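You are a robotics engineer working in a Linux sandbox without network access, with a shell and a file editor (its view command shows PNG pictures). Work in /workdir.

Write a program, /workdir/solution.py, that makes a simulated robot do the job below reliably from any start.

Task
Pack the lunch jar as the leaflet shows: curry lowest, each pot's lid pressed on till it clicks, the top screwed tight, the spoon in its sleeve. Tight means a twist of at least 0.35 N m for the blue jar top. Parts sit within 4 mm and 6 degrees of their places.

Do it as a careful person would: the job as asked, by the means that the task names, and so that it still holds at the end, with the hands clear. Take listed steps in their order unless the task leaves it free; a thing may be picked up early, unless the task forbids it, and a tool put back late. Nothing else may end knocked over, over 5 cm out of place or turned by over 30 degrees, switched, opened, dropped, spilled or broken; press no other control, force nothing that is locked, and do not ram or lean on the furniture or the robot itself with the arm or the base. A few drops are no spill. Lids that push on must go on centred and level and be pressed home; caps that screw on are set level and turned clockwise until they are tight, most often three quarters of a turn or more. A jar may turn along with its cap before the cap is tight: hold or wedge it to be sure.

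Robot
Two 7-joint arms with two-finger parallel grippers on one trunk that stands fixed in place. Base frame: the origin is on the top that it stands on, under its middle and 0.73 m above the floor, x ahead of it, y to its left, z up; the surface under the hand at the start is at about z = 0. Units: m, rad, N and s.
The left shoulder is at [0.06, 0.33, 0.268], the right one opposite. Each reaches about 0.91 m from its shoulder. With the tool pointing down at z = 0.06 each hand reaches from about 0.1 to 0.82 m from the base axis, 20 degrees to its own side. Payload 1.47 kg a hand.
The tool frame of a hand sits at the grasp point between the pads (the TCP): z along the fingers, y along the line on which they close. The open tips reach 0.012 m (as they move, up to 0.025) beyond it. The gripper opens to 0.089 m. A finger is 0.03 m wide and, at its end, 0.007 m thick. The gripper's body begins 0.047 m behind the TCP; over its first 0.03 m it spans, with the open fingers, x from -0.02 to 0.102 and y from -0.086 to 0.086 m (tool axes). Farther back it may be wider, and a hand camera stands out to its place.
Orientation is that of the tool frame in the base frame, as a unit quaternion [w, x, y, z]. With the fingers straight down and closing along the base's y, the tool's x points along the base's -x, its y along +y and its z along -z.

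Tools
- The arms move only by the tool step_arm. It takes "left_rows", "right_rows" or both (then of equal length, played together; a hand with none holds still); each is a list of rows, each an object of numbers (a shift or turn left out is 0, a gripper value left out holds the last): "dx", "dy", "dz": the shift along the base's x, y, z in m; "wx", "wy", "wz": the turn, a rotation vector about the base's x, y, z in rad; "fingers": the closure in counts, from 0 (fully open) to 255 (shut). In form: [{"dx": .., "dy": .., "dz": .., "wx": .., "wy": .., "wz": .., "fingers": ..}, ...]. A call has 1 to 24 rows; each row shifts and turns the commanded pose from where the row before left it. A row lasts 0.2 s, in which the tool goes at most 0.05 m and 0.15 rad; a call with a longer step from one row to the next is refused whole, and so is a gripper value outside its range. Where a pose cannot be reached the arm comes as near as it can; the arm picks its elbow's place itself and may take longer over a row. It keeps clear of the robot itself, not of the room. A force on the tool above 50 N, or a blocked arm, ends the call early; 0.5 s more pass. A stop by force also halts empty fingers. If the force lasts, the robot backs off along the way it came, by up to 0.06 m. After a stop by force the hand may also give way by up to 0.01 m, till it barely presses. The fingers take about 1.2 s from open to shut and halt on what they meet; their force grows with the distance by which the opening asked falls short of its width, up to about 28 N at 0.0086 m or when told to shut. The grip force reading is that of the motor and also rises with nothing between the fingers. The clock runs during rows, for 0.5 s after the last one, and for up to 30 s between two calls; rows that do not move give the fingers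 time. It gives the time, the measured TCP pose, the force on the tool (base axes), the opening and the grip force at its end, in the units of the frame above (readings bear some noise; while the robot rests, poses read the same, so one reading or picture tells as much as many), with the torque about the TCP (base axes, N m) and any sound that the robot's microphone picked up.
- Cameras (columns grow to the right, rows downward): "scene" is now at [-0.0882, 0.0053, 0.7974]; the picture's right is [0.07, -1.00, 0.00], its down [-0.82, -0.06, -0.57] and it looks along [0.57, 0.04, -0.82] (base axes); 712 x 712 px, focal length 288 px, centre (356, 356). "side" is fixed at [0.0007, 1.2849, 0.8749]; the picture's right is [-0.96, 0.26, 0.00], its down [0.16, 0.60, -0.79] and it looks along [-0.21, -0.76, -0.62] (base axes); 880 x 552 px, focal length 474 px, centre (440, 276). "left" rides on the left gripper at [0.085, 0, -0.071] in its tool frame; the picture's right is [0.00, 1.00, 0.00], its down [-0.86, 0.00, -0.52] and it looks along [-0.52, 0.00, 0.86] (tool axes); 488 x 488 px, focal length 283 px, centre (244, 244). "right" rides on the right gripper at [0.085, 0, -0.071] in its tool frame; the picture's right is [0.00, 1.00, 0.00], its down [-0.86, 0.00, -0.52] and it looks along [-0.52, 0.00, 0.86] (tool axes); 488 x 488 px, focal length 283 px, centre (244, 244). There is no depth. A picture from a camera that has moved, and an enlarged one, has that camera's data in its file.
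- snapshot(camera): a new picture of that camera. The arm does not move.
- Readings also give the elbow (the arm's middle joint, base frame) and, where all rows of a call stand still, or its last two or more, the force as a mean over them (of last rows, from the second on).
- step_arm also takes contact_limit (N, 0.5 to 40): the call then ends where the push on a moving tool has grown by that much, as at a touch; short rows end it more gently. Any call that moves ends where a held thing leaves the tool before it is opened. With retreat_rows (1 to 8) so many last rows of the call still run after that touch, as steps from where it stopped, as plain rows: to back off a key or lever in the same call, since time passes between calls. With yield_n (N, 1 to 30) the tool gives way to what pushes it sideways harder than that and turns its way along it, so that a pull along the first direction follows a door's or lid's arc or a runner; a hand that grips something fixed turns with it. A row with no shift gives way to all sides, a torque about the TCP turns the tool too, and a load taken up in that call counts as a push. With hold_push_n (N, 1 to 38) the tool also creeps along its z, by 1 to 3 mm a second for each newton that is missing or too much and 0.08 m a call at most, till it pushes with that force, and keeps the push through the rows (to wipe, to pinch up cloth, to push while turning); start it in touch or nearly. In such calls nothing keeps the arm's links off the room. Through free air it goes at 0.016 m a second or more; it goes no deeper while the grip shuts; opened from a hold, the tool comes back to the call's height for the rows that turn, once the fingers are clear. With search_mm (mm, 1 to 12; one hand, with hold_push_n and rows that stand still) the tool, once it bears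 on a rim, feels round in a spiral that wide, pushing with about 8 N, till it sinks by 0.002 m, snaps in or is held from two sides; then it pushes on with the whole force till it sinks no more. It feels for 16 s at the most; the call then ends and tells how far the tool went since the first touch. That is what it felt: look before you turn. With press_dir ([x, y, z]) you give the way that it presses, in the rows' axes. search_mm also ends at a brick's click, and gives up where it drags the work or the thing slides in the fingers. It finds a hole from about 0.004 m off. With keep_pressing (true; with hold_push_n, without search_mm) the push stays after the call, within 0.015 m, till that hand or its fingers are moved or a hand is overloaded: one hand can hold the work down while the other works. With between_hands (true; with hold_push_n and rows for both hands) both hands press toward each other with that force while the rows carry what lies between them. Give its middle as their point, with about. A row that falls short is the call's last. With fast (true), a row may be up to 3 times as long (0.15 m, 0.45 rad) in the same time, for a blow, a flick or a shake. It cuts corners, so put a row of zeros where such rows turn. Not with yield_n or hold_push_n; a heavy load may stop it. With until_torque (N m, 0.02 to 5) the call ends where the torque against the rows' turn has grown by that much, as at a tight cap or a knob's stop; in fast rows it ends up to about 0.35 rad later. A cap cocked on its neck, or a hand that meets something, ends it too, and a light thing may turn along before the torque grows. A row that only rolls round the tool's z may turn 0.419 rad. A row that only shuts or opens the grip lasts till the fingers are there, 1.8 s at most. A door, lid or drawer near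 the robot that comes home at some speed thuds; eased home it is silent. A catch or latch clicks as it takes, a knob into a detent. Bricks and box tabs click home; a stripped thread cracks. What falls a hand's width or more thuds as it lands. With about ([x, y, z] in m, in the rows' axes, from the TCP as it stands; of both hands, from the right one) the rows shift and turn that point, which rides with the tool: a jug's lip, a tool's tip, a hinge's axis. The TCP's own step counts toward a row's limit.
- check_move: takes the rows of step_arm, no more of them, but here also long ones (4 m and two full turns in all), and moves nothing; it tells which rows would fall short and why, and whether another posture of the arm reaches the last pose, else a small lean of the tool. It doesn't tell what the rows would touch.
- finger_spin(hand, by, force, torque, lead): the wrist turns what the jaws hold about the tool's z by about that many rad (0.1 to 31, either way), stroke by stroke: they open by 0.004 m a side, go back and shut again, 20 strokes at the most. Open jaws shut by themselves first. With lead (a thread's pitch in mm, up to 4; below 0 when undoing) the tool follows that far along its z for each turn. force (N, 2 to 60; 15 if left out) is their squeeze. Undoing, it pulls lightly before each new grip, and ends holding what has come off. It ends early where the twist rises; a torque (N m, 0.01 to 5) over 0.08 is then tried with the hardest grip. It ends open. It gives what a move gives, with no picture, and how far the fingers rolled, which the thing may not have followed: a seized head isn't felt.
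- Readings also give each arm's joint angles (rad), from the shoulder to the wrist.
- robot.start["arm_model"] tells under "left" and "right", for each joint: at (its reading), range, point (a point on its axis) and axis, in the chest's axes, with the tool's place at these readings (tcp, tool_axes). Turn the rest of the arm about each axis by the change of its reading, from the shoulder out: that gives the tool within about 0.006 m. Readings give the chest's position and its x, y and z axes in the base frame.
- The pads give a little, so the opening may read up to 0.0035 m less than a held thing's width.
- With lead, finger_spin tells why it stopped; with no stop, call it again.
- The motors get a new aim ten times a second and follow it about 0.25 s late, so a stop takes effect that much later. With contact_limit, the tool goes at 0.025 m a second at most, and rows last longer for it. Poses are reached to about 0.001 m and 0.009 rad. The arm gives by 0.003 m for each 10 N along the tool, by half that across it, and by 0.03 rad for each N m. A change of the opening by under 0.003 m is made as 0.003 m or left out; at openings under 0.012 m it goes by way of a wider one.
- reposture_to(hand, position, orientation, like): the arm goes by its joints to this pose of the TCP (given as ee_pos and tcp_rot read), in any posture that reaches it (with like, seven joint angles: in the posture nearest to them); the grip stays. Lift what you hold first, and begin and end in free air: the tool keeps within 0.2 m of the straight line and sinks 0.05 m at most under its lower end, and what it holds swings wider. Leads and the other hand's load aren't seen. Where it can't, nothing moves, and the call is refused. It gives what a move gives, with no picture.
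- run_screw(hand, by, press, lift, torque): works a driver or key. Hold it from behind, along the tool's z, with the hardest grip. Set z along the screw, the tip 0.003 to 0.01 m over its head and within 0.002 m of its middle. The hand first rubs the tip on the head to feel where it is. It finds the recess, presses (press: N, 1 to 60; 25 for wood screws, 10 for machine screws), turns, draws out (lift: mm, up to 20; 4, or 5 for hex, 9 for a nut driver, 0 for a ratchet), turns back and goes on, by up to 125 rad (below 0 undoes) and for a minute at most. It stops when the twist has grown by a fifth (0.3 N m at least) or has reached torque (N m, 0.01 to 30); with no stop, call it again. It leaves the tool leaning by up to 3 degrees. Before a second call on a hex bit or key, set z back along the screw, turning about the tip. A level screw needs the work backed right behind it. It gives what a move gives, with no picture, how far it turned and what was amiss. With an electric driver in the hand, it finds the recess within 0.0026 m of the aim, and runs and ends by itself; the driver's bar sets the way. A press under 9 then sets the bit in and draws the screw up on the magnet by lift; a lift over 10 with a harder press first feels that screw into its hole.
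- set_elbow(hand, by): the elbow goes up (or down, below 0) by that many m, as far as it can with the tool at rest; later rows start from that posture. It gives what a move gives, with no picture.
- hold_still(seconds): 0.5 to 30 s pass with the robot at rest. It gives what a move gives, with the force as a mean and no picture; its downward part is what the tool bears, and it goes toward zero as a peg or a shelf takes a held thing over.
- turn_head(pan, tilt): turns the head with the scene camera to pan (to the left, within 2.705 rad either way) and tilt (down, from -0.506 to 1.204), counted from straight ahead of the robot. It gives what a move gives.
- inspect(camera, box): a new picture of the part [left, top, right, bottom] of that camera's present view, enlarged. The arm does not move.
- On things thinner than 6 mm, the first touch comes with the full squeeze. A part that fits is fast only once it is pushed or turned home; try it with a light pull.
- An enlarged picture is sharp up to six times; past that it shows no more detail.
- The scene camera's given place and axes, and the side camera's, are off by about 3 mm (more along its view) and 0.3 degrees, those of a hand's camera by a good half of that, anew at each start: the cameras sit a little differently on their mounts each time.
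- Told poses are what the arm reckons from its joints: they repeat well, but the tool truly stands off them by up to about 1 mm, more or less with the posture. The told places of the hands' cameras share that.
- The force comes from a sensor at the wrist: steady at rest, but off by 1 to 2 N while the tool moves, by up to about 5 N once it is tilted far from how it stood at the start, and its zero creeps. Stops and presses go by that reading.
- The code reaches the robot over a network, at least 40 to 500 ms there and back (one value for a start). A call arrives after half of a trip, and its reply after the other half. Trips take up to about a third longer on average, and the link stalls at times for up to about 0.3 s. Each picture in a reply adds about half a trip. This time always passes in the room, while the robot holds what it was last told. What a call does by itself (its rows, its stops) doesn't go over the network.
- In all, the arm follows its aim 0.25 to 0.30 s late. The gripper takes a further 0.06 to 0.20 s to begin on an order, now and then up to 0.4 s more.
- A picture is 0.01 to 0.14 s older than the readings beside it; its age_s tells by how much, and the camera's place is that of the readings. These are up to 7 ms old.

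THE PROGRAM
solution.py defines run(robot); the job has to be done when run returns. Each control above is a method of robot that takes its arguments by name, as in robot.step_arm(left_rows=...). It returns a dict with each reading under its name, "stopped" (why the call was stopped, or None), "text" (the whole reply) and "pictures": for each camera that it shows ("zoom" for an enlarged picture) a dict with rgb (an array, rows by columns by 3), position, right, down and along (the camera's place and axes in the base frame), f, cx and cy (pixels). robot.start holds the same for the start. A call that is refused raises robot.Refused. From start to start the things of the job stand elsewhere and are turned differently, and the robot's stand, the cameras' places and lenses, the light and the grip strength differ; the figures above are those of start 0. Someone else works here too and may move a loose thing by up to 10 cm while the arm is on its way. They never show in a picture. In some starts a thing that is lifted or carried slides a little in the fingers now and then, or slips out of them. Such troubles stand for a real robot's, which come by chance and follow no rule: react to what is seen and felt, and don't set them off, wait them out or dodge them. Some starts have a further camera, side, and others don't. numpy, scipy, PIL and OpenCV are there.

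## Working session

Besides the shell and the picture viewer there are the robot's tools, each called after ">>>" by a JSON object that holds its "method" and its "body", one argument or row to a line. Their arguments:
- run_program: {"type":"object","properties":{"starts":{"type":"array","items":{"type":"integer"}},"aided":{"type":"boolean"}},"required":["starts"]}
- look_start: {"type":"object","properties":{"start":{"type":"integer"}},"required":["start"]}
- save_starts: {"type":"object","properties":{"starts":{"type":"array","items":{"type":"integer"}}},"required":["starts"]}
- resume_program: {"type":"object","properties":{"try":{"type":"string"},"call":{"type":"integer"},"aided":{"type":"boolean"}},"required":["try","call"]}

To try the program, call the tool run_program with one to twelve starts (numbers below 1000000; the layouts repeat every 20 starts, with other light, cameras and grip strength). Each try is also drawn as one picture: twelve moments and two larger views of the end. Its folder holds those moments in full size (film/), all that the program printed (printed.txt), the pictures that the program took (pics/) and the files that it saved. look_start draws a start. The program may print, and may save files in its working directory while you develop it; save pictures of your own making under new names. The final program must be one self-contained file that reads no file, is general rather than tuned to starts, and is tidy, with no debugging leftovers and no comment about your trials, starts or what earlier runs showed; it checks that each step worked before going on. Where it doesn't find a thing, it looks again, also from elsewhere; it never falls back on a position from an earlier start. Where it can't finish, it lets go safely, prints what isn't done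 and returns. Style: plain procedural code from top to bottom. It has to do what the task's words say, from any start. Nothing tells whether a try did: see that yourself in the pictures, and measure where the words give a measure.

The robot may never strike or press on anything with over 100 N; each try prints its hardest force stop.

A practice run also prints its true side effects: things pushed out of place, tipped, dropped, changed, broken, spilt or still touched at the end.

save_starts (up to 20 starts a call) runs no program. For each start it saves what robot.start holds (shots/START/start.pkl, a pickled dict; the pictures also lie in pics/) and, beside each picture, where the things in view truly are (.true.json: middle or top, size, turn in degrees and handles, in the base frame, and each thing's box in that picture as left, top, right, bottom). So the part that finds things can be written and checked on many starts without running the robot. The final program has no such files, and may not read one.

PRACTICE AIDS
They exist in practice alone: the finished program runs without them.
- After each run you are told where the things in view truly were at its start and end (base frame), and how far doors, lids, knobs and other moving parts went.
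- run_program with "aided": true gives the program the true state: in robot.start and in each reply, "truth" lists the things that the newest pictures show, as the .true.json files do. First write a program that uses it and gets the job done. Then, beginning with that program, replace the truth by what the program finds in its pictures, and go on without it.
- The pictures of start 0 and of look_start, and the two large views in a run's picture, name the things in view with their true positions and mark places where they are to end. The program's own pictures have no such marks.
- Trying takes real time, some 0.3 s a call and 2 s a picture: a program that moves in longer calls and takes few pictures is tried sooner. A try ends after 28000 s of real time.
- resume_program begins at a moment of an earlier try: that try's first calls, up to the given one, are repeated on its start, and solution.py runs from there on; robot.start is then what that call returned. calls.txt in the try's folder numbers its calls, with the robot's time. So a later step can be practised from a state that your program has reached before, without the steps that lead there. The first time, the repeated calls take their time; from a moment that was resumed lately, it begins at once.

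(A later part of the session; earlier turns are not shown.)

```bash
cd /workdir && cat src/f_act.py
```

```text
# ---------------------------------------------------------------- handling

def weight_on(robot, hand):
    """The downward pull on a hand at rest, from the sensor's own zero."""
    return -call(robot, "hold_still", seconds=0.5)[hand + "_mean force"][2]


def lift_by(robot, hand, height):
    rise_to(robot, hand, tool_pose(hand)[0][2] + height)


def facing(down, toward):
    """Tool axes with the fingers along one direction and the camera's side nearest to another."""
    x = toward - down * (toward @ down)
    x /= np.linalg.norm(x)
    return np.column_stack([x, np.cross(down, x), down])


def lid_grip(lid, axes, depth):
    """Where the TCP goes for the fingertips to be a depth into a lid's recess."""
    lean = np.abs(lid["axes"][:, 2] @ axes)
    tips = lid["position"] + lid["axes"][:, 2] * (LID_HEIGHT - depth + 0.015 * lean[0] + 0.017 * lean[1])
    return tips - axes[:, 2] * TIP_REACH


def lid_options(name, depth, leans):
    """Tool poses astride a lid's bar: square to the lid or, at a cost, leaning clear of what stands near it."""
    lid = world[name]
    normal, bar = lid["axes"][:, 2], lid["axes"][:, 0]
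    leaning = [turn(heading(yaw_of(lid["axes"]) + k * np.pi / 4) * lean) @ normal for lean in leans for k in range(8)]
    options = []
    for upright in [normal] + leaning:
        for sense in (1, -1):
            axes = facing(-upright, sense * bar)
            lean = np.abs(normal @ axes)
            options += [(hand, lid_grip(lid, axes, depth), axes, 25 * lean[0] + 40 * lean[1]) for hand in HANDS]
    return options


def hover_over_lid(robot, name, depth, leans, purpose):
    """Hold open fingers over a lid's bar and measure the lid.  Gives the hand."""
    for _ in range(3):
        goal = choose(lid_options(name, depth, leans), LID_OPENING, name, purpose)
        hand, before = goal["hand"], world[name]["axes"]
        travel(robot, goal, goal["position"][2] + 0.09)
        set_fingers(robot, hand, LID_OPENING)
        axes = measure(look(robot, hand), name)["axes"]
        if abs(axes[:, 0] @ before[:, 0]) > 0.97 and axes[:, 2] @ before[:, 2] > 0.99:
            return hand
    raise RuntimeError(f"the {name} keeps changing")


def straddle_bar(robot, hand, name, depth):
    """Bring hovering fingers down on both sides of a lid's bar, with one more look on the way."""
    axes = tool_pose(hand)[1]
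    for height in (0.035, 0.0):
        bar = world[name]["axes"][:, 0]
        axes = facing(axes[:, 2], bar * np.sign(bar @ axes[:, 0]))
        position = lid_grip(world[name], axes, depth)
        if height:
            go_to(robot, hand, position - axes[:, 2] * height, axes, touch=6)
            measure(look(robot, hand), name, 0.004)
    move_to(robot, hand, position, axes, touch=3, pace=0.003)
    if np.linalg.norm(tool_pose(hand)[0] - position) > 0.004:
        raise RuntimeError(f"the fingers met something at the {name}")


def grip(robot, hand, name, width):
    """Shut the fingers on a thing and note how it sits in them."""
    set_fingers(robot, hand, 0.0)
    if abs(opening_of(hand) - width) > 0.004:
        set_fingers(robot, hand, min(FULL_OPENING, max(width, opening_of(hand)) + 0.01))
        raise RuntimeError(f"the fingers did not close on the {name}")
    position, axes = tool_pose(hand)
    fallen.discard(name)
    held.update(hand=hand, name=name, width=opening_of(hand), troubles=0, stacks=dict(resting_on),
                position=(world[name]["position"] - position) @ axes, axes=axes.T @ world[name]["axes"],
                taken={"hand": hand, "position": position, "axes": axes, "joints": readings[hand + "_joint angles"]})


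def release(robot, opening):
    """Open the fingers and note where what they held now stands."""
    hand, name = held["hand"], held["name"]
    position, axes = tool_pose(hand)
    shift_stack(name, position + axes @ held["position"] - world[name]["position"])
    world[name]["axes"] = axes @ held["axes"]
    held.clear()
    set_fingers(robot, hand, opening)


def put_back(robot):
    """Set the load down where it was taken from, and let go."""
    hand, goal = held["hand"], held["taken"]
    travel(robot, goal, goal["position"][2] + 0.05)
    move_to(robot, hand, goal["position"], goal["axes"], touch=2, pace=0.004)
    if held["name"] == "spoon" and tool_pose(hand)[0][2] > goal["position"][2] + 0.02:
        feel_way_in(robot, 2, 4)
    resting_on.update(held["stacks"])
    release(robot, held["width"] + 0.014)


def holding_pose(position, yaw):
    """The tool pose that puts the load level at a place."""
    axes = turn(UP * yaw) @ held["axes"].T
    return position - axes @ held["position"], axes


def plan_placing(target, position, yaws, purpose):
    """The plan that sets the load at a place, turned by one of the yaws (each with its cost), and that yaw."""
    options = [(held["hand"], *holding_pose(position, yaw), cost) for yaw, cost in yaws]
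    goal = choose(options, held["width"] + 0.016, target, purpose)
    return goal, yaw_of(goal["axes"] @ held["axes"])


def bring_over(robot, target, seat, entry, yaws):
    """Hold a round load level just over a round target.

    Seat and entry are the heights of the load's foot over the target's foot when it is home and when it
    first comes level with the target's rim.  Gives the yaw that the load is held at.
    """
    hand, cover = held["hand"], uppermost(target)
    goal, yaw = plan_placing(target, world[target]["position"] + UP * seat, yaws, f"to place the {held['name']}")
    travel(robot, goal, goal["position"][2] + entry - seat + 0.045, back=0.05)
    measure(measure_load(look(robot, hand)), cover)
    position, axes = holding_pose(world[target]["position"] + UP * (entry + 0.012), yaw)
    go_to(robot, hand, at_height(position, tool_pose(hand)[0][2]), axes)
    for _ in range(4):
        go_to(robot, hand, position, axes, touch=6)
        view = measure_load(look(robot, hand))
        if cover != target:
            hide(view, world[cover]["position"] + outline(cover)[:16])
        measure(view, target, 0.0 if cover == target else 0.003, least=0.22)
        position, axes = holding_pose(world[target]["position"] + UP * (entry + 0.012), yaw)
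        if apart(position, tool_pose(hand)[0]) < 0.002 and axes[:, 2] @ tool_pose(hand)[1][:, 2] > np.cos(0.03):
            return yaw
    raise RuntimeError(f"the {held['name']} does not stay put in the fingers")


def over_seat(position, yaw):
    """How far the load's foot is over a place."""
    return tool_pose(held["hand"])[0][2] - holding_pose(position, yaw)[0][2]


def feel_way_in(robot, push, spiral):
    """Feel round on a rim with the load till it sinks in."""
    step(robot, held["hand"], [{}] * 4, hold_push_n=push, search_mm=spiral)
    dbg("felt", readings["text"].split("first touch")[-1].split("\n")[0][:40])  #D


def lower_load(robot, position, yaw, touch, pace):
    """Lower the load toward a place till it touches.  Gives how far its foot is still over that place."""
    move_to(robot, held["hand"], *holding_pose(position, yaw), touch, pace)
    return over_seat(position, yaw)


# ---------------------------------------------------------------- the steps of the job

def take_lid(robot, colour):
    """Lift a lid by its bar; the weight tells whether its pot comes with it."""
    lid, pot = colour + " lid", colour + " pot"
    depth, leans = (0.0075, (0.09, 0.18)) if lid in fastened else (0.009, (0.09, 0.18, 0.27, 0.36, 0.45))
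    hand = hover_over_lid(robot, lid, depth, leans, f"to lift the {pot if lid in fastened else lid}")
    empty = weight_on(robot, hand)
    straddle_bar(robot, hand, lid, depth)
    grip(robot, hand, lid, BAR_WIDTH)
    go_to(robot, hand, tool_pose(hand)[0] + UP * 0.03)
    weight = weight_on(robot, hand) - empty
    dbg("weight", round(weight, 2))  #D
    if lid in resting_on and weight > 1.0:
        fastened.add(lid)
    else:
        resting_on.pop(lid, None)
        fastened.discard(lid)
    measure_load(look(robot, hand))


def set_lid(robot, colour):
    """Take a lid by its bar and let it settle into its pot."""
    lid, pot = colour + " lid", colour + " pot"
    if not held:
        take_lid(robot, colour)
    if lid in fastened:
        return
    hand = held["hand"]
    yaw = bring_over(robot, pot, lid_seat(colour), POT_HEIGHT[colour], ANY_YAW)
    seat = world[pot]["position"] + UP * lid_seat(colour)
    sounds.clear()
    lower_load(robot, seat - UP * 0.003, yaw, 2, 0.0015)
    dbg("lid short", round(over_seat(seat, yaw), 4))  #D
    if 0.004 < over_seat(seat, yaw) < 0.013:
        feel_way_in(robot, 3, 3)
    if not -0.002 < over_seat(seat, yaw) < 0.004:
        raise RuntimeError(f"the {lid} did not go into its pot")
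    move_by(robot, hand, UP * 0.0015)
    release(robot, LID_OPENING)
    note_seated(lid)
    lift_by(robot, hand, 0.04)


def press_lid(robot, colour):
    """Press a level lid home with both fingertips till it clicks; if it does not, take it up again."""
    lid = colour + " lid"
    hand = hover_over_lid(robot, lid, RECESS_DEPTH, (), f"to press the {lid}")
    if tilt_of(world[lid]["axes"]) < 0.07 and world[lid]["position"][2] < BOARD_TOP + lid_seat(colour) + 0.005:
        straddle_bar(robot, hand, lid, RECESS_DEPTH)
        for force in (20, 28):
            step(robot, hand, [{}] * 8, hold_push_n=force, yield_n=1)
            if "snap" in " ".join(sounds):
                fastened.add(lid)
                break
        lift_by(robot, hand, 0.04)
    if lid not in fastened:
        take_lid(robot, colour)
    if lid not in fastened:
        raise RuntimeError(f"the {lid} did not click")


def stow_pot(robot, colour):
    """Carry a closed pot by its lid's bar and stand it in the jar, the bar in line with the sleeve."""
    lid, pot = colour + " lid", colour + " pot"
    if not held:
        take_lid(robot, colour)
    if lid not in fastened:
        raise RuntimeError(f"the {lid} came off its pot")
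    hand, sleeve = held["hand"], yaw_of(world["jar"]["axes"])
    seat = place_for(pot)[1] + lid_seat(colour)
    yaws = [(sleeve, 0), (sleeve + np.pi, 0)] + [(yaw, 12) for yaw in YAWS]
    yaw = bring_over(robot, "jar", seat, JAR_HEIGHT + lid_seat(colour), yaws)
    home = world["jar"]["position"] + UP * seat
    lowest = home + UP * max(-0.002, BOARD_TOP + JAR_HEIGHT - DEEPEST_IN_JAR - holding_pose(home, yaw)[0][2])
    if lower_load(robot, lowest + UP * 0.009, yaw, 4, 0.004) > 0.003:
        raise RuntimeError(f"the {pot} caught in the jar")
    if lower_load(robot, lowest, yaw, 2, 0.001) > 0.0075:
        raise RuntimeError(f"the {pot} stands too high in the jar")
    dbg("pot short", round(over_seat(lowest, yaw), 4), tool_pose(hand)[0])  #D
    release(robot, 0.019)
    note_seated(pot)
    rise_to(robot, hand, BOARD_TOP + JAR_HEIGHT + 0.07)


def reach_top(robot, purpose, roll=None):
    """Bring open fingers down round the top's knob, looking twice on the way.  Gives the hand."""
    reach = UP * (TOP_DISC + TIP_REACH)
    options = [(hand, world["top"]["position"] + reach, pointing_down(yaw), 0) for hand in HANDS for yaw in YAWS]
    goal = choose(options, KNOB_OPENING, "top", purpose)
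    goal = goal if roll is None else rolled(goal, roll * SIDE[goal["hand"]])
    hand = goal["hand"]
    travel(robot, goal, goal["position"][2] + 0.09)
    set_fingers(robot, hand, KNOB_OPENING)
    position = measure(look(robot, hand), "top")["position"] + reach
    go_to(robot, hand, position + UP * 0.035, goal["axes"], touch=6)
    position = measure(look(robot, hand), "top", 0.004)["position"] + reach
    move_to(robot, hand, position, goal["axes"], touch=4, pace=0.004)
    if np.linalg.norm(tool_pose(hand)[0] - position) > 0.004:
        raise RuntimeError("the fingers met something at the top")
    return hand


def set_top(robot):
    """Take the top by its knob and stand it level on the jar's neck."""
    if not held:
        hand = reach_top(robot, "to lift the top")
        grip(robot, hand, "top", 2 * KNOB_R)
        go_to(robot, hand, tool_pose(hand)[0] + UP * 0.03)
        measure_load(look(robot, hand))
    hand, stack = held["hand"], JAR_FLOOR + sum(POT_HEIGHT.values()) + 3 * FLANGE
    yaw = bring_over(robot, "jar", TOP_START, stack, ANY_YAW)
    home = world["jar"]["position"] + UP * TOP_START
    if lower_load(robot, home + UP * 0.008, yaw, 4, 0.004) > 0.003:
        raise RuntimeError("the top caught on the pots")
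    lower_load(robot, home - UP * 0.003, yaw, 2.5, 0.001)
    dbg("top short", round(over_seat(home, yaw), 4), tool_pose(hand)[0])  #D
    if over_seat(home, yaw) > 0.0028:
        feel_way_in(robot, 3, 3)
        dbg("top short", round(over_seat(home, yaw), 4), tool_pose(hand)[0])  #D
    if over_seat(home, yaw) > 0.0028:
        raise RuntimeError("the top caught on the jar's rim")
    release(robot, KNOB_OPENING)
    note_seated("top")
    lift_by(robot, hand, 0.04)


def clamp_knob(robot, hand):
    set_fingers(robot, hand, 0.0)
    if abs(opening_of(hand) - 2 * KNOB_R) > 0.004:
        set_fingers(robot, hand, KNOB_OPENING)
        raise RuntimeError("the fingers did not close on the top's knob")


def run_top_down(robot, hand):
    """Turn the top clockwise, stroke by stroke, till it meets its seat."""
    middle, axes = tool_pose(hand)
    for _ in range(6):
        clamp_knob(robot, hand)
        stopped = step(robot, hand, [{"wz": -0.15}] * 24, hold_push_n=6, until_torque=0.2)["stopped"]
        turned = (yaw_of(axes) - yaw_of(tool_pose(hand)[1]) + 0.3) % (2 * np.pi) - 0.3
        dbg("stroke", tool_pose(hand)[0], readings[hand + "_torque"], readings[hand + "_wrist_force"], round(np.degrees(turned)), np.round(readings[hand + "_joint angles"], 2))  #D
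        sunk = UP * THREAD_PITCH * turned / (2 * np.pi)
        if stopped and (world["top"]["position"] - sunk)[2] > BOARD_TOP + TOP_SEAT + 0.004:
            step(robot, hand, [{"wz": (turned + 0.5) / 24}] * 24, hold_push_n=3)
            set_fingers(robot, hand, KNOB_OPENING)
            raise RuntimeError("the top jammed on its thread and was turned back")
        world["top"]["position"], middle = world["top"]["position"] - sunk, middle - sunk
        set_fingers(robot, hand, KNOB_OPENING)
        step(robot, hand, [{"dz": 0.002}] + [{"wz": turned / 12}] * 12)
        go_to(robot, hand, middle, axes)
        if stopped:
            return
    raise RuntimeError("the top's thread does not take")


def screw_top(robot):
    """Run the top down, then tighten it in small steps against the wrist's torque reading.

    A growing push keeps the jar from turning along.
    """
    hand = reach_top(robot, "to turn the top", roll=1.8)
    run_top_down(robot, hand)
    idle = readings[hand + "_torque"][2]
    clamp_knob(robot, hand)
    for push in np.linspace(12, 30, 14):
        reply = step(robot, hand, [{"wz": -0.03}] * 2 + [{}] * 2, hold_push_n=float(push))
        twist = reply[hand + "_torque"][2] - idle
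        dbg("twist", tool_pose(hand)[0], round(twist, 2), readings[hand + "_wrist_force"])  #D
        if twist >= TIGHTENING:
            break
    set_fingers(robot, hand, KNOB_OPENING)
    lift_by(robot, hand, 0.04)
    if twist < TIGHTENING or measure(look(robot, hand), "top", 0.006)["position"][2] > BOARD_TOP + TOP_SEAT + 0.004:
        raise RuntimeError("the top did not get tight on its seat")
    fastened.add("top")


def hover_over_spoon(robot, spoon, hands, turns, height, purpose):
    """Hold a hand over the upright spoon's bowl, the camera turned from its hollow side by one of some angles."""
    grasp = spoon["position"] + spoon["axes"][:, 2] * SPOON_GRIP
    options = [(hand, grasp, spoon["axes"] @ pointing_down(turned), 0) for hand in hands for turned in turns]
    goal = choose(options, LID_OPENING, "spoon", purpose)
    travel(robot, goal, grasp[2] + height)
    return goal


def grip_bowl(robot, hand, height):
    """Take the upright spoon by the faces of its bowl, coming down from a height."""
    set_fingers(robot, hand, LID_OPENING)
    goal = hover_over_spoon(robot, world["spoon"], [hand], (np.pi / 2, -np.pi / 2), height, "to take the spoon")
    go_to(robot, hand, goal["position"], goal["axes"], touch=3)
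    grip(robot, hand, "spoon", BOWL_DEPTH)
    held["axes"], held["position"][1] = np.round(held["axes"]), 0.0


def draw_spoon(robot):
    """Draw the spoon from its stand.  False if it is not there."""
    hand = hover_over_spoon(robot, world["stand"], HANDS, (0.0, -0.3, 0.3), 0.05, "to see the stand")["hand"]
    set_fingers(robot, hand, VIEW_OPENING)
    view, stand = look(robot, hand), world["stand"]
    if "spoon" not in fallen:
        stand = search([view], standing_spoon_edges(), stand, [0.001 * X, 0.001 * Y], 15)
        stand = refine([view], standing_spoon_edges(), stand, [0.001 * X, 0.001 * Y])
    spoon = search([view], spoon_edges(STAND_SIZE[2], HUE["pale"]), stand, [0.008 * ROLL, 0.008 * PITCH], 9)
    dbg("spoon", fmt(spoon), truth_of("spoon", spoon))  #D
    if spoon["score"] < 0.2:
        return False
    world.update(stand=stand, spoon=spoon)
    grip_bowl(robot, hand, 0.05)
    go_to(robot, hand, tool_pose(hand)[0] + UP * (STAND_SIZE[2] + 0.01), touch=8)
    return True


def pick_up_spoon(robot):
    """Take the fallen spoon by the edges of its handle, the camera on the side away from the bowl."""
    find_lying_spoon(robot)
    tip, along, options = world["spoon"]["position"], world["spoon"]["axes"][:, 2], []
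    for lean in (0.0, 0.25, -0.25, 0.55, -0.55):
        axes = facing(along * np.sin(lean) - UP * np.cos(lean), -along)
        corner = axes @ [-0.015 * np.sign(lean), 0.0, TIP_REACH]
        options += [(hand, tip + along * station - corner, axes, 12 * abs(lean) + 30 * abs(station - 0.035))
                    for hand in HANDS for station in (0.015, 0.035, 0.06)]
    goal = choose(options, LID_OPENING, "spoon", "to pick up the spoon")
    hand = goal["hand"]
    set_fingers(robot, hand, LID_OPENING)
    travel(robot, goal, goal["position"][2] + 0.06)
    go_to(robot, hand, goal["position"] + UP * 0.012, goal["axes"], touch=4)
    move_to(robot, hand, goal["position"] - UP * 0.008, touch=2, pace=0.001)
    dbg("down", tool_pose(hand)[0] - goal["position"], readings[hand + "_wrist_force"])  #D
    move_by(robot, hand, UP * 0.001)
    grip(robot, hand, "spoon", HANDLE_WIDTH)
    held["position"][1] = 0.0


def hand_over_spoon(robot):
    """Hold the spoon upright by its handle, and take it over by its bowl with the other hand."""
    giver = held["hand"]
    inward = heading(-SIDE[giver] * 1.1)
    yaws = [(yaw, 8 * (1 - holding_pose(HANDOVER, yaw)[1][:, 2] @ inward)) for yaw in YAWS]
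    goal, _ = plan_placing(None, HANDOVER, yaws, "to hold the spoon upright")
    travel(robot, goal, goal["position"][2])
    position, axes = tool_pose(giver)
    world["spoon"] = {"position": position + axes @ held["position"], "axes": axes @ held["axes"]}
    grip_bowl(robot, HANDS[giver == "left"], 0.09)
    set_fingers(robot, giver, LID_OPENING)
    held["taken"] = plan_placing("stand", world["stand"]["position"], [(yaw_of(world["stand"]["axes"]), 0)], None)[0]
    go_to(robot, held["hand"], tool_pose(held["hand"])[0] + 0.07 * inward)


def find_slot(robot, yaw):
    """Bring the spoon's tip down into the sleeve's mouth, feeling for it where it meets the rim."""
    hand = held["hand"]
    for aside in (0.0, 0.0, 0.005, -0.005):
        measure(look(robot, hand), "top")
        mouth = in_sleeve(SLEEVE_HEIGHT) + world["jar"]["axes"][:, 1] * aside
        go_to(robot, hand, *holding_pose(mouth + UP * 0.015, yaw), touch=3)
        if move_by(robot, hand, -UP * 0.023, touch=1.5, pace=0.0012):
            return
        touched = over_seat(mouth, yaw)
        dbg("touched", round(touched, 4))  #D
        feel_way_in(robot, 2, 4)
        if over_seat(mouth, yaw) < touched - 0.005:
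            return
        lift_by(robot, hand, 0.025)
    raise RuntimeError("the spoon does not go into the sleeve")


def sheathe_spoon(robot):
    """Put the spoon's handle in the sleeve, the dome of its bowl toward the jar."""
    if not held:
        find_sleeve(robot)
        if "spoon" in fallen and spoon_is_sheathed(robot):
            resting_on["spoon"] = "jar"
            return
        if not draw_spoon(robot):
            pick_up_spoon(robot)
    if held["width"] > BOWL_DEPTH + 0.004:
        hand_over_spoon(robot)
    hand, yaws = held["hand"], [(yaw_of(world["jar"]["axes"]), 0)]
    lowest = TOP_SEAT + TOP_DISC + 0.004 + TIP_REACH - SPOON_GRIP   # the fingertips stay over the top
    goal, yaw = plan_placing("jar", in_sleeve(lowest), yaws, "to place the spoon")
    travel(robot, goal, goal["position"][2] + SLEEVE_HEIGHT - lowest + 0.035)
    find_slot(robot, yaw)
    move_by(robot, hand, -UP * over_seat(in_sleeve(lowest), yaw), touch=3, pace=0.003)
    release(robot, 0.015)
    dbg("sheathed0", truth_of("spoon", (look(robot, hand), world["spoon"])[1]))  #D
    set_fingers(robot, hand, 0.0)   # a pinch at the end of its bowl sets the spoon square in the slot
    dbg("pinch", opening_of(hand), readings[hand + "_wrist_force"], tool_pose(hand)[0])  #D
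    set_fingers(robot, hand, 0.015)
    lift_by(robot, hand, 0.04)
    if not spoon_is_sheathed(robot):
        fallen.add("spoon")
        raise RuntimeError("the spoon is not in its sleeve")
    resting_on["spoon"] = "jar"
```

```bash
cd /workdir && cat src/g_run.py src/z_debug.py; cat ed.py probe.py rp.py lg.sh build.sh tail_slip.py
```

```text
# ---------------------------------------------------------------- the job

def still_to_do():
    """The steps that are left, in their order: each one's words, its function and what that takes."""
    steps = [(f"set up the {hand} hand's camera", calibrate, hand)
             for hand in reversed(HANDS) if not arms[hand]["calibrated"]]
    for colour in ORDER:
        lid, pot = colour + " lid", colour + " pot"
        if lid not in resting_on:
            steps.append((f"set the {lid} on its pot", set_lid, colour))
        if lid not in fastened:
            steps.append((f"press the {lid} home", press_lid, colour))
        if pot not in resting_on:
            steps.append((f"stand the {pot} in the jar", stow_pot, colour))
    if "top" not in resting_on:
        steps.append(("set the top on the jar", set_top))
    if "top" not in fastened:
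        steps.append(("screw the top tight", screw_top))
    if "spoon" not in resting_on:
        steps.append(("put the spoon in its sleeve", sheathe_spoon))
    return steps


def draw_back(robot, for_good):
    """Take the hands out of the way.  A load is put back at its second trouble, or when the work ends."""
    for hand in HANDS:
        rise_to(robot, hand, 0.2)
    if held:
        held["troubles"] += 1
        if held["troubles"] > 1 or for_good:
            put_back(robot)
    for hand in HANDS:
        if hand != held.get("hand"):
            park(robot, hand)


def run(robot):
    readings.update(robot.start)
    load_arms(robot.start)
    begin(robot)  #D
    for tries_left in range(TROUBLES, -1, -1):
        try:
            draw_back(robot, for_good=not tries_left)
            if not (tries_left and still_to_do()):
                break
            survey(robot)
            while still_to_do():
                _, action, *arguments = still_to_do()[0]
                action(robot, *arguments)
        except RuntimeError as trouble:
            print(f"Trouble: {trouble}"[:120])
            dbg("TROUBLE", trouble)  #D
    for words, *_ in still_to_do():
        print("Not done:", words)


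TRUTH = {}
TNAME = {'yellow lid':'yellow pot lid','green lid':'green pot lid','red lid':'red pot lid','yellow pot':'yellow curry pot','green pot':'green rice pot','red pot':'red relish pot','jar':'lunch jar','top':'blue jar top','spoon':'lunch spoon'}
NCALL = [0]
LOG = []
def begin(robot):
    np.set_printoptions(precision=4, suppress=True, linewidth=200)
def dbg(*a):
    line = ' '.join(str(x) for x in ('%d %.0fs' % (NCALL[0], readings.get('time_s', 0)),) + a)
    with open('log.txt', 'a') as f: f.write(line + '\n')
def fmt(p):
    return '%s yaw %.1f tilt %.1f score %.2f%s' % (p['position'].round(4), np.degrees(yaw_of(p['axes'])), np.degrees(tilt_of(p['axes'])), p.get('score', 0), ' bar %.2f' % p['bar'] if 'bar' in p else '')
def truth_of(name, p):
    t = TRUTH.get(TNAME[name])
    if not t: return ''
    half = {'lid': .007, 'top': .0265, 'spoon': .064, 'jar': .052}.get(name.split()[-1]) or POT_HEIGHT[name.split()[0]] / 2
    c = p['position'] + p['axes'][:, 2] * half
    if name == 'jar': c = c + 0.007 * heading(np.radians(t['yaw']))
    if name == 'spoon': c = c - 0.001 * p['axes'][:, 0]
    return '| err %s true yaw %d tilt %d' % (((c - t['centre']) * 1000).round(1), t['yaw'], t['tilt'])
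def trace(control, arguments, reply):
    NCALL[0] += 1
    if reply.get('pictures'):
        TRUTH.clear()
        for t in reply.get('truth') or []:
            if 'size' in t: TRUTH[t['name']] = t
        import pickle
        with open('pics.pkl', 'ab') as f:
            pickle.dump(dict(n=NCALL[0], readings={k: v for k, v in readings.items() if k not in ('pictures', 'arm_model')}, world={k: dict(v) for k, v in world.items()},
                             arms={h: dict(lens=arms[h]['lens error']) for h in HANDS}, held=dict(held), resting_on=dict(resting_on), fastened=set(fastened), lost=set(lost), camera=arguments.get('camera'), pic=list(reply['pictures'].values())[0]), f)
    if control in ('step_arm', 'reposture_to') and reply['right_elbow'][1] < -0.47: dbg('ELBOW', control, reply['right_elbow'], np.round(reply['right_joint angles'], 2))
    if control == 'reposture_to':
        off = np.abs(np.array(reply[arguments['hand'] + '_joint angles']) - arguments['like']).max()
        if off > 0.15: dbg('UNLIKE', arguments['hand'], np.round(arguments['like'], 2), np.round(reply[arguments['hand'] + '_joint angles'], 2))
    extra = [l for l in reply['text'].split('\n') if l.startswith(('heard', 'stopped'))]
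    if extra:
        h = 'left' if 'left_rows' in arguments or arguments.get('hand') == 'left' else 'right'
        dbg('  ', control, [e[:80] for e in extra], reply[h + '_ee_pos'], reply[h + '_wrist_force'], reply[h + '_gripper_width'])
def sub(fn, old, new, count=1):
    s=open(fn).read()
    assert s.count(old)>=1, (fn, old)
    assert count!=1 or s.count(old)==1, (fn, old, s.count(old))
    open(fn,'w').write(s.replace(old,new))
def between(fn, first, last, new):
    """replace from the start of first up to (not including) last"""
    s=open(fn).read(); i=s.index(first); j=s.index(last,i+1) if last else len(s)
    open(fn,'w').write(s[:i]+new+s[j:])
A,B,C,D,E,F,G=['/workdir/src/'+f for f in ('a_head.py','b_arm.py','c_move.py','d_see.py','e_look.py','f_act.py','g_run.py')]
"""probe.py RUN N body.py : solution.py = all parts + program state as of the last picture up to call N + body (defines probe(robot))"""
import sys, pickle, base64, glob, numpy as np
run, n, body = sys.argv[1], int(sys.argv[2]), sys.argv[3]
last = None
with open('/workdir/runs/%s/pics.pkl' % run, 'rb') as f:
    while True:
        try: r = pickle.load(f)
        except EOFError: break
        if r['n'] <= n: last = r
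start = pickle.load(open('/workdir/shots/0/start.pkl', 'rb'))
def plain(x):
    if isinstance(x, np.ndarray): return {'__a': x.tolist()}
    if isinstance(x, dict): return {k: plain(v) for k, v in x.items()}
    if isinstance(x, (set, list, tuple)): return [plain(v) for v in x]
    if isinstance(x, np.generic): return x.item()
    return x
state = plain({k: last[k] for k in ('world', 'arms', 'held', 'resting_on', 'fastened')})
import re
HEAD = [0.0, 0.0]
log = open('/workdir/runs/%s/log.txt' % run).read()
m1, m2 = re.search(r'found jar \[(.*?)\]', log), re.search(r'calibrate \w+ \[(.*?)\]', log)
if m1 and m2: HEAD = (np.array(m1[1].split(), float)[:2] - np.array(m2[1].split(), float)[:2] / 1000).tolist()
model = plain({k: start[k] for k in ('arm_model', 'chest position')})
src = ''.join(open(f).read() for f in sorted(glob.glob('/workdir/src/[a-g]_*.py')) + ['/workdir/src/z_debug.py'])
g = open('/workdir/src/g_run.py').read(); g = g[g.index('def run(robot):'):].split('\n')
src += '\n\ndef main_loop(robot):\n' + '\n'.join(l for l in g[1:] if 'robot.start' not in l and 'begin(' not in l)
src += '''

STATE = %r
MODEL = %r
def unplain(x):
    if isinstance(x, dict): return np.array(x['__a']) if '__a' in x else {k: unplain(v) for k, v in x.items()}
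    return x
def run(robot):
    begin(robot); s = unplain(STATE); NCALL[0] = %d
    readings.update(robot.start); load_arms(MODEL)
    world.update(s['world']); held.update(s['held']); resting_on.update(s['resting_on']); fastened.update(s['fastened']); lost.clear()
    for h in HANDS: arms[h].update({'lens error': s['arms'][h]['lens'], 'calibrated': True})
    head_error[:2] = %r
    probe(robot)
''' % (state, model, n, HEAD) + open(body).read()
open('/workdir/solution.py', 'w').write(src)
print('state from picture', last['n'])
"""replay helpers"""
import pickle, numpy as np, time, sys, cv2, glob, json
from PIL import Image
src=''.join(open('/workdir/src/'+f).read() for f in ('a_head.py','b_arm.py','c_move.py','d_see.py','e_look.py','f_act.py','g_run.py','z_debug.py'))
exec(src)
np.set_printoptions(precision=4,suppress=True,linewidth=170)
def dbg(*a): print(*a)
def recs(run):
    out=[]
    with open('/workdir/runs/%s/pics.pkl'%run,'rb') as f:
        while True:
            try: out.append(pickle.load(f))
            except EOFError: return out
def restore(r):
    readings.clear(); readings.update(r['readings']); world.clear(); world.update({k:dict(v) for k,v in r['world'].items()})
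    if not arms: load_arms(pickle.load(open('/workdir/shots/0/start.pkl','rb')))
    for h in HANDS:
        arms[h]['lens error']=r['arms'][h]['lens']
    held.clear(); held.update(r.get('held',{})); resting_on.clear(); resting_on.update(r.get('resting_on',{})); fastened.clear(); fastened.update(r.get('fastened',()))
    TRUTH.clear()
    for t in r['readings'].get('truth') or []:
        if 'size' in t: TRUTH[t['name']]=t
    return hand_view(r['camera'],r['pic'],0.8 if r['pic']['f']<330 else 1.0) if r['camera']!='scene' else prepare(r['pic'],1.0)
def draw(view,items,zoom=3,pad=25,size=None,shade=True):
    P=[]
    for edges,pose in items:
        pts=edges[:,0]@pose['axes'].T+pose['position']; sh=((view['position']-pts)*(edges[:,2]@pose['axes'].T)).sum(-1)>=0
        P.append(project(view,pts[sh]))
    P=np.concatenate(P); c=(P.min(0)+P.max(0))/2; h=(P.max(0)-P.min(0)).max()/2+pad
    size=size or int(2*h*zoom); z=size/(2*h)
    M=np.array([[z,0,-(c[0]-h)*z+0.5*z-0.5],[0,z,-(c[1]-h)*z+0.5*z-0.5]])
    rgb=view['rgb'].copy()
    if shade: rgb[view['seen']<0.5]=rgb[view['seen']<0.5]*0.75+[0,40,40]
    im=cv2.warpAffine(rgb.clip(0,255).astype('u1'),M,(size,size),flags=cv2.INTER_CUBIC)
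    for p in P:
        q=((p-c+h)*z-0.5)*16; cv2.circle(im,(int(q[0]),int(q[1])),22,(255,0,255),-1,cv2.LINE_AA,4)
    return im
def sheet(fn,ims,cols=4):
    sz=ims[0].shape[0]; sw=ims[0].shape[1]; rows=(len(ims)+cols-1)//cols; W=Image.new('RGB',(cols*sw,rows*sz))
    for k,i in enumerate(ims): W.paste(Image.fromarray(i),((k%cols)*sw,(k//cols)*sz))
    W.save(fn)
#!/bin/bash
# lg.sh RUN FROM TO : log lines of calls FROM..TO
awk -v a=${2:-0} -v b=${3:-9999} '$1>=a && $1<=b' /workdir/runs/$1/log.txt | sed 's/the force on the tool changed by as much as was[a-z ]*/touch/; s/ (left hand)//; s/ (right hand)//; s/  */ /g' | cut -c1-${W:-170}
#!/bin/bash
# build.sh [final]
cd /workdir
if [ "$1" = final ]; then cat src/[a-g]_*.py | grep -v '#D$' > solution.py; else cat src/[a-g]_*.py src/z_debug.py > solution.py; fi
python -c "import solution" && wc -l solution.py


import random
_call = call
SLIP = {}
def call(robot, control, **arguments):
    """test only: open the fingers on a carried thing at a chosen moment"""
    reply = _call(robot, control, **arguments)
    if not SLIP:
        random.seed(int(1e4 * sum(robot.start["left_joint angles"]) + 1e7 * robot.start["pictures"]["scene"]["rgb"].mean()))
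        SLIP.update(round=ROUND_DROPS, spoon=1)
    if held:
        kind = "spoon" if held["name"] == "spoon" else "round"
        if "due" not in held:
            held["due"] = random.choice([2, 3, 3, 3, 4, 5]) if kind == "spoon" else random.randint(4, 9) if random.random() < 0.3 else 999
        held["due"] -= 1
        if held["due"] <= 0 and SLIP[kind]:
            SLIP[kind] -= 1
            hand = held["hand"]
            dbg("LET FALL", held["name"], base_of(held["name"]), tool_pose(hand)[0])
            side = {"dx": random.uniform(-.002, .002), "dy": random.uniform(-.002, .002)} if kind == "spoon" else {}
            robot.step_arm(**{hand + "_rows": [{"fingers": round(255 * (1 - (held["width"] + 0.006) / FULL_OPENING)), **side}, side, side, {"dz": 0.02}, {"dz": 0.01}]})
            _call(robot, "step_arm", **{hand + "_rows": [{"fingers": 255}]})
            held["due"] = 999
    return reply
ROUND_DROPS = 2
```

```bash
cd /workdir && ./lg.sh 045_start172 0 80 | head -70; ls runs | tail -15; grep -h "calibrate" runs/03*/log.txt runs/04*/log.txt | awk '{print $NF}' | sort -n | tail -12
```

```text
5 6s found top [ 0.369 -0.1671 0.012 ] yaw 0.0 tilt 0.0 score 1.11 | err [ 2. 0.9 -0.5] true yaw -90 tilt 0
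5 6s found jar [ 0.373 -0.0105 0.012 ] yaw 0.0 tilt 0.0 score 0.64 | err [2. 0.6 0. ] true yaw 179 tilt 0
5 6s found green lid [0.3679 0.2903 0.012 ] yaw 67.5 tilt 0.9 score 1.02 | err [-1. -1.7 -0. ] true yaw 67 tilt 0
5 6s found red lid [ 0.2571 -0.3143 0.012 ] yaw 74.4 tilt 1.5 score 1.01 | err [ 2.3 0.6 -0. ] true yaw 75 tilt 0
5 6s found yellow lid [0.2102 0.3056 0.012 ] yaw 49.1 tilt 0.2 score 0.84 | err [ 0.1 -2.4 -0. ] true yaw 48 tilt 0
5 6s found green pot [0.3616 0.162 0.012 ] yaw 0.0 tilt 0.0 score 0.59 | err [-0.4 -1. 0. ] true yaw -13 tilt 0
5 6s found red pot [ 0.2368 -0.1443 0.012 ] yaw 0.0 tilt 0.0 score 0.80 | err [1.8 0.7 0. ] true yaw -90 tilt 0
5 6s found yellow pot [0.2356 0.1243 0.012 ] yaw 0.0 tilt 0.0 score 0.77 | err [ 0.6 -0.7 0. ] true yaw -90 tilt 0
5 6s plan None right 0.4 [ 0.8 -0.06 0. 2.14 -0. 1.06 -1.82] tilt 0
11 23s UNLIKE right [ 0.8 -0.06 0. 2.14 -0. 1.06 2.1 ] [ 0.58 -0.06 0.22 2.14 0.01 1.06 2.09]
12 23s calibrate right [368.3 -10.7 1.5 0.6 2.4] res 4.90
12 23s TROUBLE the jar is not where it was
17 28s found top [ 0.369 -0.1671 0.012 ] yaw 0.0 tilt 0.0 score 1.11 | err [ 2. 0.9 -0.5] true yaw -90 tilt 0
17 28s found jar [ 0.373 -0.0105 0.012 ] yaw 0.0 tilt 0.0 score 0.64 | err [2. 0.6 0. ] true yaw 179 tilt 0
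17 28s found green lid [0.3679 0.2903 0.012 ] yaw 67.5 tilt 0.9 score 1.02 | err [-1. -1.7 -0. ] true yaw 67 tilt 0
17 28s found red lid [ 0.2571 -0.3143 0.012 ] yaw 74.4 tilt 1.5 score 1.01 | err [ 2.3 0.6 -0. ] true yaw 75 tilt 0
17 28s found yellow lid [0.2102 0.3054 0.012 ] yaw 49.0 tilt 0.8 score 0.84 | err [ 0.1 -2.5 -0. ] true yaw 48 tilt 0
17 28s found green pot [0.3616 0.162 0.012 ] yaw 0.0 tilt 0.0 score 0.59 | err [-0.4 -1. 0. ] true yaw -13 tilt 0
17 28s found red pot [ 0.2368 -0.1443 0.012 ] yaw 0.0 tilt 0.0 score 0.79 | err [1.8 0.7 0. ] true yaw -90 tilt 0
17 28s found yellow pot [0.2356 0.1243 0.012 ] yaw 0.0 tilt 0.0 score 0.77 | err [ 0.6 -0.7 0. ] true yaw -90 tilt 0
17 28s plan None right 0.4 [ 0.8 -0.06 0. 2.14 -0. 1.06 1.84] tilt 0
21 44s UNLIKE right [ 0.8 -0.06 -0. 2.14 -0. 1.06 -0. ] [ 0.61 -0.06 0.18 2.15 0.01 1.06 -0.01]
24 47s calibrate right [368.3 -10.7 1.4 0.6 2.4] res 5.25
24 47s TROUBLE the jar is not where it was
29 52s found top [ 0.369 -0.1671 0.012 ] yaw 0.0 tilt 0.0 score 1.11 | err [ 2. 0.9 -0.5] true yaw -90 tilt 0
29 52s found jar [ 0.373 -0.0105 0.012 ] yaw 0.0 tilt 0.0 score 0.64 | err [2. 0.6 0. ] true yaw 179 tilt 0
29 52s found green lid [0.3679 0.2903 0.012 ] yaw 67.5 tilt 0.9 score 1.02 | err [-1. -1.7 -0. ] true yaw 67 tilt 0
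29 52s found red lid [ 0.2571 -0.3143 0.012 ] yaw 74.4 tilt 1.5 score 1.01 | err [ 2.3 0.6 -0. ] true yaw 75 tilt 0
29 52s found yellow lid [0.2102 0.3054 0.012 ] yaw 49.0 tilt 0.8 score 0.84 | err [ 0.1 -2.5 -0. ] true yaw 48 tilt 0
29 52s found green pot [0.3616 0.162 0.012 ] yaw 0.0 tilt 0.0 score 0.59 | err [-0.4 -1. 0. ] true yaw -13 tilt 0
29 52s found red pot [ 0.2367 -0.1443 0.012 ] yaw 0.0 tilt 0.0 score 0.79 | err [1.7 0.7 0. ] true yaw -90 tilt 0
29 52s found yellow pot [0.2356 0.1242 0.012 ] yaw 0.0 tilt 0.0 score 0.77 | err [ 0.6 -0.8 0. ] true yaw -90 tilt 0
29 52s plan None right 0.4 [ 0.8 -0.06 0. 2.14 -0. 1.06 1.84] tilt 0
35 71s UNLIKE right [ 0.8 -0.06 0. 2.14 -0. 1.06 2.1 ] [ 0.6 -0.06 0.19 2.15 0.01 1.05 2.09]
36 71s calibrate right [368.2 -10.8 1.4 0.6 2.4] res 5.09
36 71s TROUBLE the jar is not where it was
41 75s found top [ 0.369 -0.1671 0.012 ] yaw 0.0 tilt 0.0 score 1.11 | err [ 2. 0.9 -0.5] true yaw -90 tilt 0
41 75s found jar [ 0.373 -0.0105 0.012 ] yaw 0.0 tilt 0.0 score 0.64 | err [2. 0.6 0. ] true yaw 179 tilt 0
41 75s found green lid [0.3679 0.2903 0.012 ] yaw 67.5 tilt 0.9 score 1.02 | err [-1. -1.7 -0. ] true yaw 67 tilt 0
41 75s found red lid [ 0.2571 -0.3143 0.012 ] yaw 74.4 tilt 1.5 score 1.01 | err [ 2.3 0.6 -0. ] true yaw 75 tilt 0
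41 75s found yellow lid [0.2102 0.3054 0.012 ] yaw 48.9 tilt 0.9 score 0.84 | err [ 0.1 -2.6 -0. ] true yaw 48 tilt 0
41 75s found green pot [0.3616 0.162 0.012 ] yaw 0.0 tilt 0.0 score 0.59 | err [-0.4 -1. 0. ] true yaw -13 tilt 0
41 75s found red pot [ 0.2367 -0.1443 0.012 ] yaw 0.0 tilt 0.0 score 0.79 | err [1.7 0.7 0. ] true yaw -90 tilt 0
41 75s found yellow pot [0.2356 0.1243 0.012 ] yaw 0.0 tilt 0.0 score 0.77 | err [ 0.6 -0.7 0. ] true yaw -90 tilt 0
41 75s plan None right 0.4 [ 0.8 -0.06 0. 2.14 -0. 1.06 1.84] tilt 0
45 91s UNLIKE right [ 0.8 -0.06 -0. 2.14 -0. 1.06 -0. ] [ 0.63 -0.06 0.16 2.14 0.01 1.06 -0.01]
47 94s UNLIKE right [ 0.8 -0.06 0. 2.14 -0. 1.06 2.1 ] [ 0.55 -0.06 0.24 2.15 0.02 1.05 2.09]
48 94s calibrate right [368.3 -10.7 1.4 0.6 2.5] res 5.12
48 94s TROUBLE the jar is not where it was
53 99s found top [ 0.369 -0.1671 0.012 ] yaw 0.0 tilt 0.0 score 1.11 | err [ 2. 0.9 -0.5] true yaw -90 tilt 0
53 99s found jar [ 0.373 -0.0105 0.012 ] yaw 0.0 tilt 0.0 score 0.64 | err [2. 0.6 0. ] true yaw 179 tilt 0
53 99s found green lid [0.3679 0.2903 0.012 ] yaw 67.5 tilt 0.9 score 1.03 | err [-1. -1.7 -0. ] true yaw 67 tilt 0
53 99s found red lid [ 0.2571 -0.3143 0.012 ] yaw 75.0 tilt 1.5 score 1.01 | err [ 2.3 0.6 -0. ] true yaw 75 tilt 0
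53 99s found yellow lid [0.2103 0.3053 0.012 ] yaw 49.0 tilt 1.2 score 0.84 | err [ 0.1 -2.6 -0. ] true yaw 48 tilt 0
53 99s found green pot [0.3616 0.162 0.012 ] yaw 0.0 tilt 0.0 score 0.59 | err [-0.4 -1. 0. ] true yaw -13 tilt 0
53 99s found red pot [ 0.2367 -0.1444 0.012 ] yaw 0.0 tilt 0.0 score 0.79 | err [1.7 0.6 0. ] true yaw -90 tilt 0
53 99s found yellow pot [0.2356 0.1242 0.012 ] yaw 0.0 tilt 0.0 score 0.77 | err [ 0.6 -0.8 0. ] true yaw -90 tilt 0
53 99s plan None right 0.4 [ 0.8 -0.06 0. 2.14 -0. 1.06 1.84] tilt 0
57 114s UNLIKE right [ 0.8 -0.06 -0. 2.14 -0. 1.06 -0. ] [ 0.57 -0.06 0.22 2.14 0.01 1.06 -0.01]
60 118s calibrate right [368.4 -10.9 1.3 0.4 2.5] res 4.71
60 118s TROUBLE the jar is not where it was
65 122s found top [ 0.369 -0.1671 0.012 ] yaw 0.0 tilt 0.0 score 1.11 | err [ 2. 0.9 -0.5] true yaw -90 tilt 0
65 122s found jar [ 0.373 -0.0105 0.012 ] yaw 0.0 tilt 0.0 score 0.64 | err [2. 0.6 0. ] true yaw 179 tilt 0
65 122s found green lid [0.3679 0.2903 0.012 ] yaw 67.5 tilt 0.9 score 1.02 | err [-1. -1.7 -0. ] true yaw 67 tilt 0
65 122s found red lid [ 0.2571 -0.3143 0.012 ] yaw 75.0 tilt 1.5 score 1.01 | err [ 2.3 0.6 -0. ] true yaw 75 tilt 0
65 122s found yellow lid [0.2103 0.3053 0.012 ] yaw 49.1 tilt 1.1 score 0.84 | err [ 0.2 -2.6 -0. ] true yaw 48 tilt 0
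65 122s found green pot [0.3616 0.162 0.012 ] yaw 0.0 tilt 0.0 score 0.59 | err [-0.4 -1. 0. ] true yaw -13 tilt 0
65 122s found red pot [ 0.2367 -0.1443 0.012 ] yaw 0.0 tilt 0.0 score 0.79 | err [1.7 0.7 0. ] true yaw -90 tilt 0
65 122s found yellow pot [0.2356 0.1243 0.012 ] yaw 0.0 tilt 0.0 score 0.77 | err [ 0.6 -0.7 0. ] true yaw -90 tilt 0
65 122s plan None right 0.4 [ 0.8 -0.06 0. 2.14 -0. 1.06 1.84] tilt 0
040_start167
041_start162
042_start162
043_start162
044_start162
045_start168
045_start169
045_start170
045_start171
045_start172
045_start173
045_start174
045_start175
045_start176
045_start177
0.51
0.51
0.51
0.54
0.67
0.67
0.89
4.71
4.90
5.09
5.12
5.25
```

```bash
cd /workdir && ./lg.sh 045_start169 0 70 | head -70
```

```text
5 6s found top [ 0.3665 -0.0441 0.012 ] yaw 0.0 tilt 0.0 score 1.04 | err [ 1.5 0.9 -0.5] true yaw -90 tilt 0
5 6s found jar [0.2668 0.0996 0.012 ] yaw 0.0 tilt 0.0 score 0.67 | err [ 1.8 -0.4 0. ] true yaw -90 tilt 0
5 6s found green lid [0.3392 0.4142 0.012 ] yaw -60.5 tilt 1.4 score 0.91 | err [-1.7 -2.7 -0. ] true yaw -61 tilt 0
5 6s found red lid [ 0.2738 -0.1822 0.012 ] yaw -69.8 tilt 3.4 score 1.01 | err [ 2.1 0.1 -0. ] true yaw -69 tilt 0
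5 6s found yellow lid [0.2 0.4045 0.012 ] yaw 85.7 tilt 1.8 score 0.45 | err [-0.8 -3.4 -0. ] true yaw -54 tilt 0
5 6s found green pot [0.3989 0.2008 0.012 ] yaw 0.0 tilt 0.0 score 0.55 | err [-1.1 -1.2 0. ] true yaw -145 tilt 0
5 6s found red pot [ 0.2361 -0.0446 0.012 ] yaw 0.0 tilt 0.0 score 0.76 | err [1.1 0.4 0. ] true yaw -90 tilt 0
5 6s found yellow pot [0.2348 0.2233 0.012 ] yaw 0.0 tilt 0.0 score 0.69 | err [-0.2 -1.7 0. ] true yaw -90 tilt 0
5 6s plan None right 1.1 [ 1.13 -0.01 0. 1.76 0. 1.39 1.13] tilt 0
6 16s UNLIKE right [ 1.13 -0.01 0. 1.76 0. 1.39 1.13] [ 0.96 -0.01 0.17 1.76 0. 1.39 1.13]
7 16s found yellow lid [0.2017 0.403 0.012 ] yaw -53.6 tilt 0.6 score 0.77 | err [ 0.7 -5. -0. ] true yaw -54 tilt 0
7 16s plan None right 0.6 [1.12 0.04 0. 2.03 0. 1.07 1.12] tilt 0
9 23s UNLIKE right [ 1.12 0.04 0. 2.03 0. 1.07 -2.1 ] [ 0.88 0.04 0.24 2.03 -0.01 1.08 -2.09]
11 27s UNLIKE right [1.12 0.04 0. 2.03 0. 1.07 0. ] [ 0.89 0.04 0.24 2.04 -0.01 1.07 0. ]
13 30s UNLIKE right [ 1.12 0.04 -0. 2.03 0. 1.07 2.1 ] [ 0.89 0.04 0.23 2.04 -0.01 1.07 2.11]
14 30s calibrate right [265.2 99.9 -2.2 -0.2 3.6] res 0.67
14 30s sleeve [0.2652 0.0999 0.012 ] yaw -90.2 tilt 0.0 score 0.57 | err [ 0.2 -0.1 -0. ] true yaw -90 tilt 0
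14 30s plan None left 0.4 [ 0.84 -0.55 0. 2.58 -0. 1.11 1.89] tilt 0
23 49s calibrate left [265.4 100.2 -1.7 1.7 3. ] res 0.51
23 49s sleeve [0.2654 0.1002 0.012 ] yaw -89.4 tilt 0.0 score 0.47 | err [ 0.4 0.2 -0. ] true yaw -90 tilt 0
23 49s plan to lift the yellow lid left 9.7 [ 0.16 -0.87 -1. 3.1 -0.83 1.02 2.24] tilt 10
26 54s measure yellow lid [0.2018 0.4078 0.012 ] yaw -53.9 tilt 0.6 score 0.95 moved [ 1.7 4.5 -0. ] | err [ 0.8 -0.1 -0. ] true yaw -54 tilt 0
29 58s measure yellow lid [0.2016 0.4083 0.0128] yaw -53.9 tilt 0.1 score 0.89 moved [-0.2 0.6 0.8] | err [0.6 0.3 0.8] true yaw -54 tilt 0
33 66s weight 0.4
34 66s load yellow lid 0.83 [ 0.1 2.4 31.5] tilt [ 0.4 -10.3] w 0.0148 | err [0.5 0.2 1.1] true yaw -54 tilt 0
34 66s plan to place the yellow lid left 1.3 [ 0.31 -0.54 0.2 2.99 0.24 0.86 1.87] tilt 10
35 70s LET FALL yellow lid yellow lid [0.2048 0.4107 0.1741]
36 73s TROUBLE the yellow lid slipped from the fingers
41 78s found top [ 0.365 -0.0437 0.012 ] yaw 0.0 tilt 0.0 score 1.05 | err [ 0. 1.3 -0.5] true yaw -90 tilt 0
41 78s found jar [0.2653 0.0999 0.012 ] yaw 0.0 tilt 0.0 score 0.66 | err [ 0.3 -0.1 0. ] true yaw -90 tilt 0
41 78s found green lid [0.3376 0.4145 0.012 ] yaw -60.4 tilt 1.4 score 0.91 | err [-3.2 -2.4 -0. ] true yaw -61 tilt 0
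41 78s found red lid [ 0.2724 -0.1818 0.012 ] yaw -69.2 tilt 3.3 score 1.02 | err [ 0.6 0.4 -0. ] true yaw -69 tilt 0
41 78s found yellow lid [0.1924 0.4024 0.012 ] yaw 86.9 tilt 11.6 score 0.34 | err [ 1.7 -0.4 -0.1] true yaw -46 tilt 0
41 78s found green pot [0.3974 0.2012 0.012 ] yaw 0.0 tilt 0.0 score 0.55 | err [-2.6 -0.8 0. ] true yaw -145 tilt 0
41 78s found red pot [ 0.2346 -0.0444 0.012 ] yaw 0.0 tilt 0.0 score 0.76 | err [-0.4 0.6 0. ] true yaw -90 tilt 0
41 78s found yellow pot [0.2333 0.2237 0.012 ] yaw 0.0 tilt 0.0 score 0.69 | err [-1.7 -1.3 0. ] true yaw -90 tilt 0
41 78s plan to look for the yellow lid left 0.4 [-0.5 -1.17 0. 2.72 0. 1.6 0.02] tilt 0
46 94s fallen yellow lid [0.1932 0.4031 0.0122] yaw -45.4 tilt 1.5 score 0.92 | err [ 1.1 -0.1 0.2] true yaw -46 tilt 0
46 94s plan to lift the yellow lid right 12.6 [ 1.14 1.29 0.6 0.66 -0.45 1.18 2.26] tilt 10
48 131s UNLIKE right [ 1.27 1.17 0.25 0.54 -0.08 1.34 2.17] [-1.73 -1.57 0.47 0.38 2.81 1.83 2.08]
50 133s measure yellow lid [0.1923 0.4027 0.012 ] yaw -46.5 tilt 0.8 score 0.49 moved [-0.9 -0.3 -0.2] | err [ 0.4 -0.3 0. ] true yaw -46 tilt 0
53 139s measure yellow lid [0.1927 0.4036 0.0121] yaw -44.5 tilt 0.6 score 0.65 moved [0.4 0.9 0.1] | err [0.8 0.6 0.1] true yaw -46 tilt 0
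57 146s weight 0.33
58 146s load yellow lid 0.68 [ 1.3 0. 32.7] tilt [-10. -0.3] w 0.0139 | err [ 0.5 -0.2 -0.1] true yaw -44 tilt 0
58 146s plan to place the yellow lid right 3.0 [ 1.13 0.69 0.2 1.49 -0.18 1.14 -0.18] tilt 10
68 159s TROUBLE the right hand cannot rise: right hand out of reach, approached as far as the arm can
```

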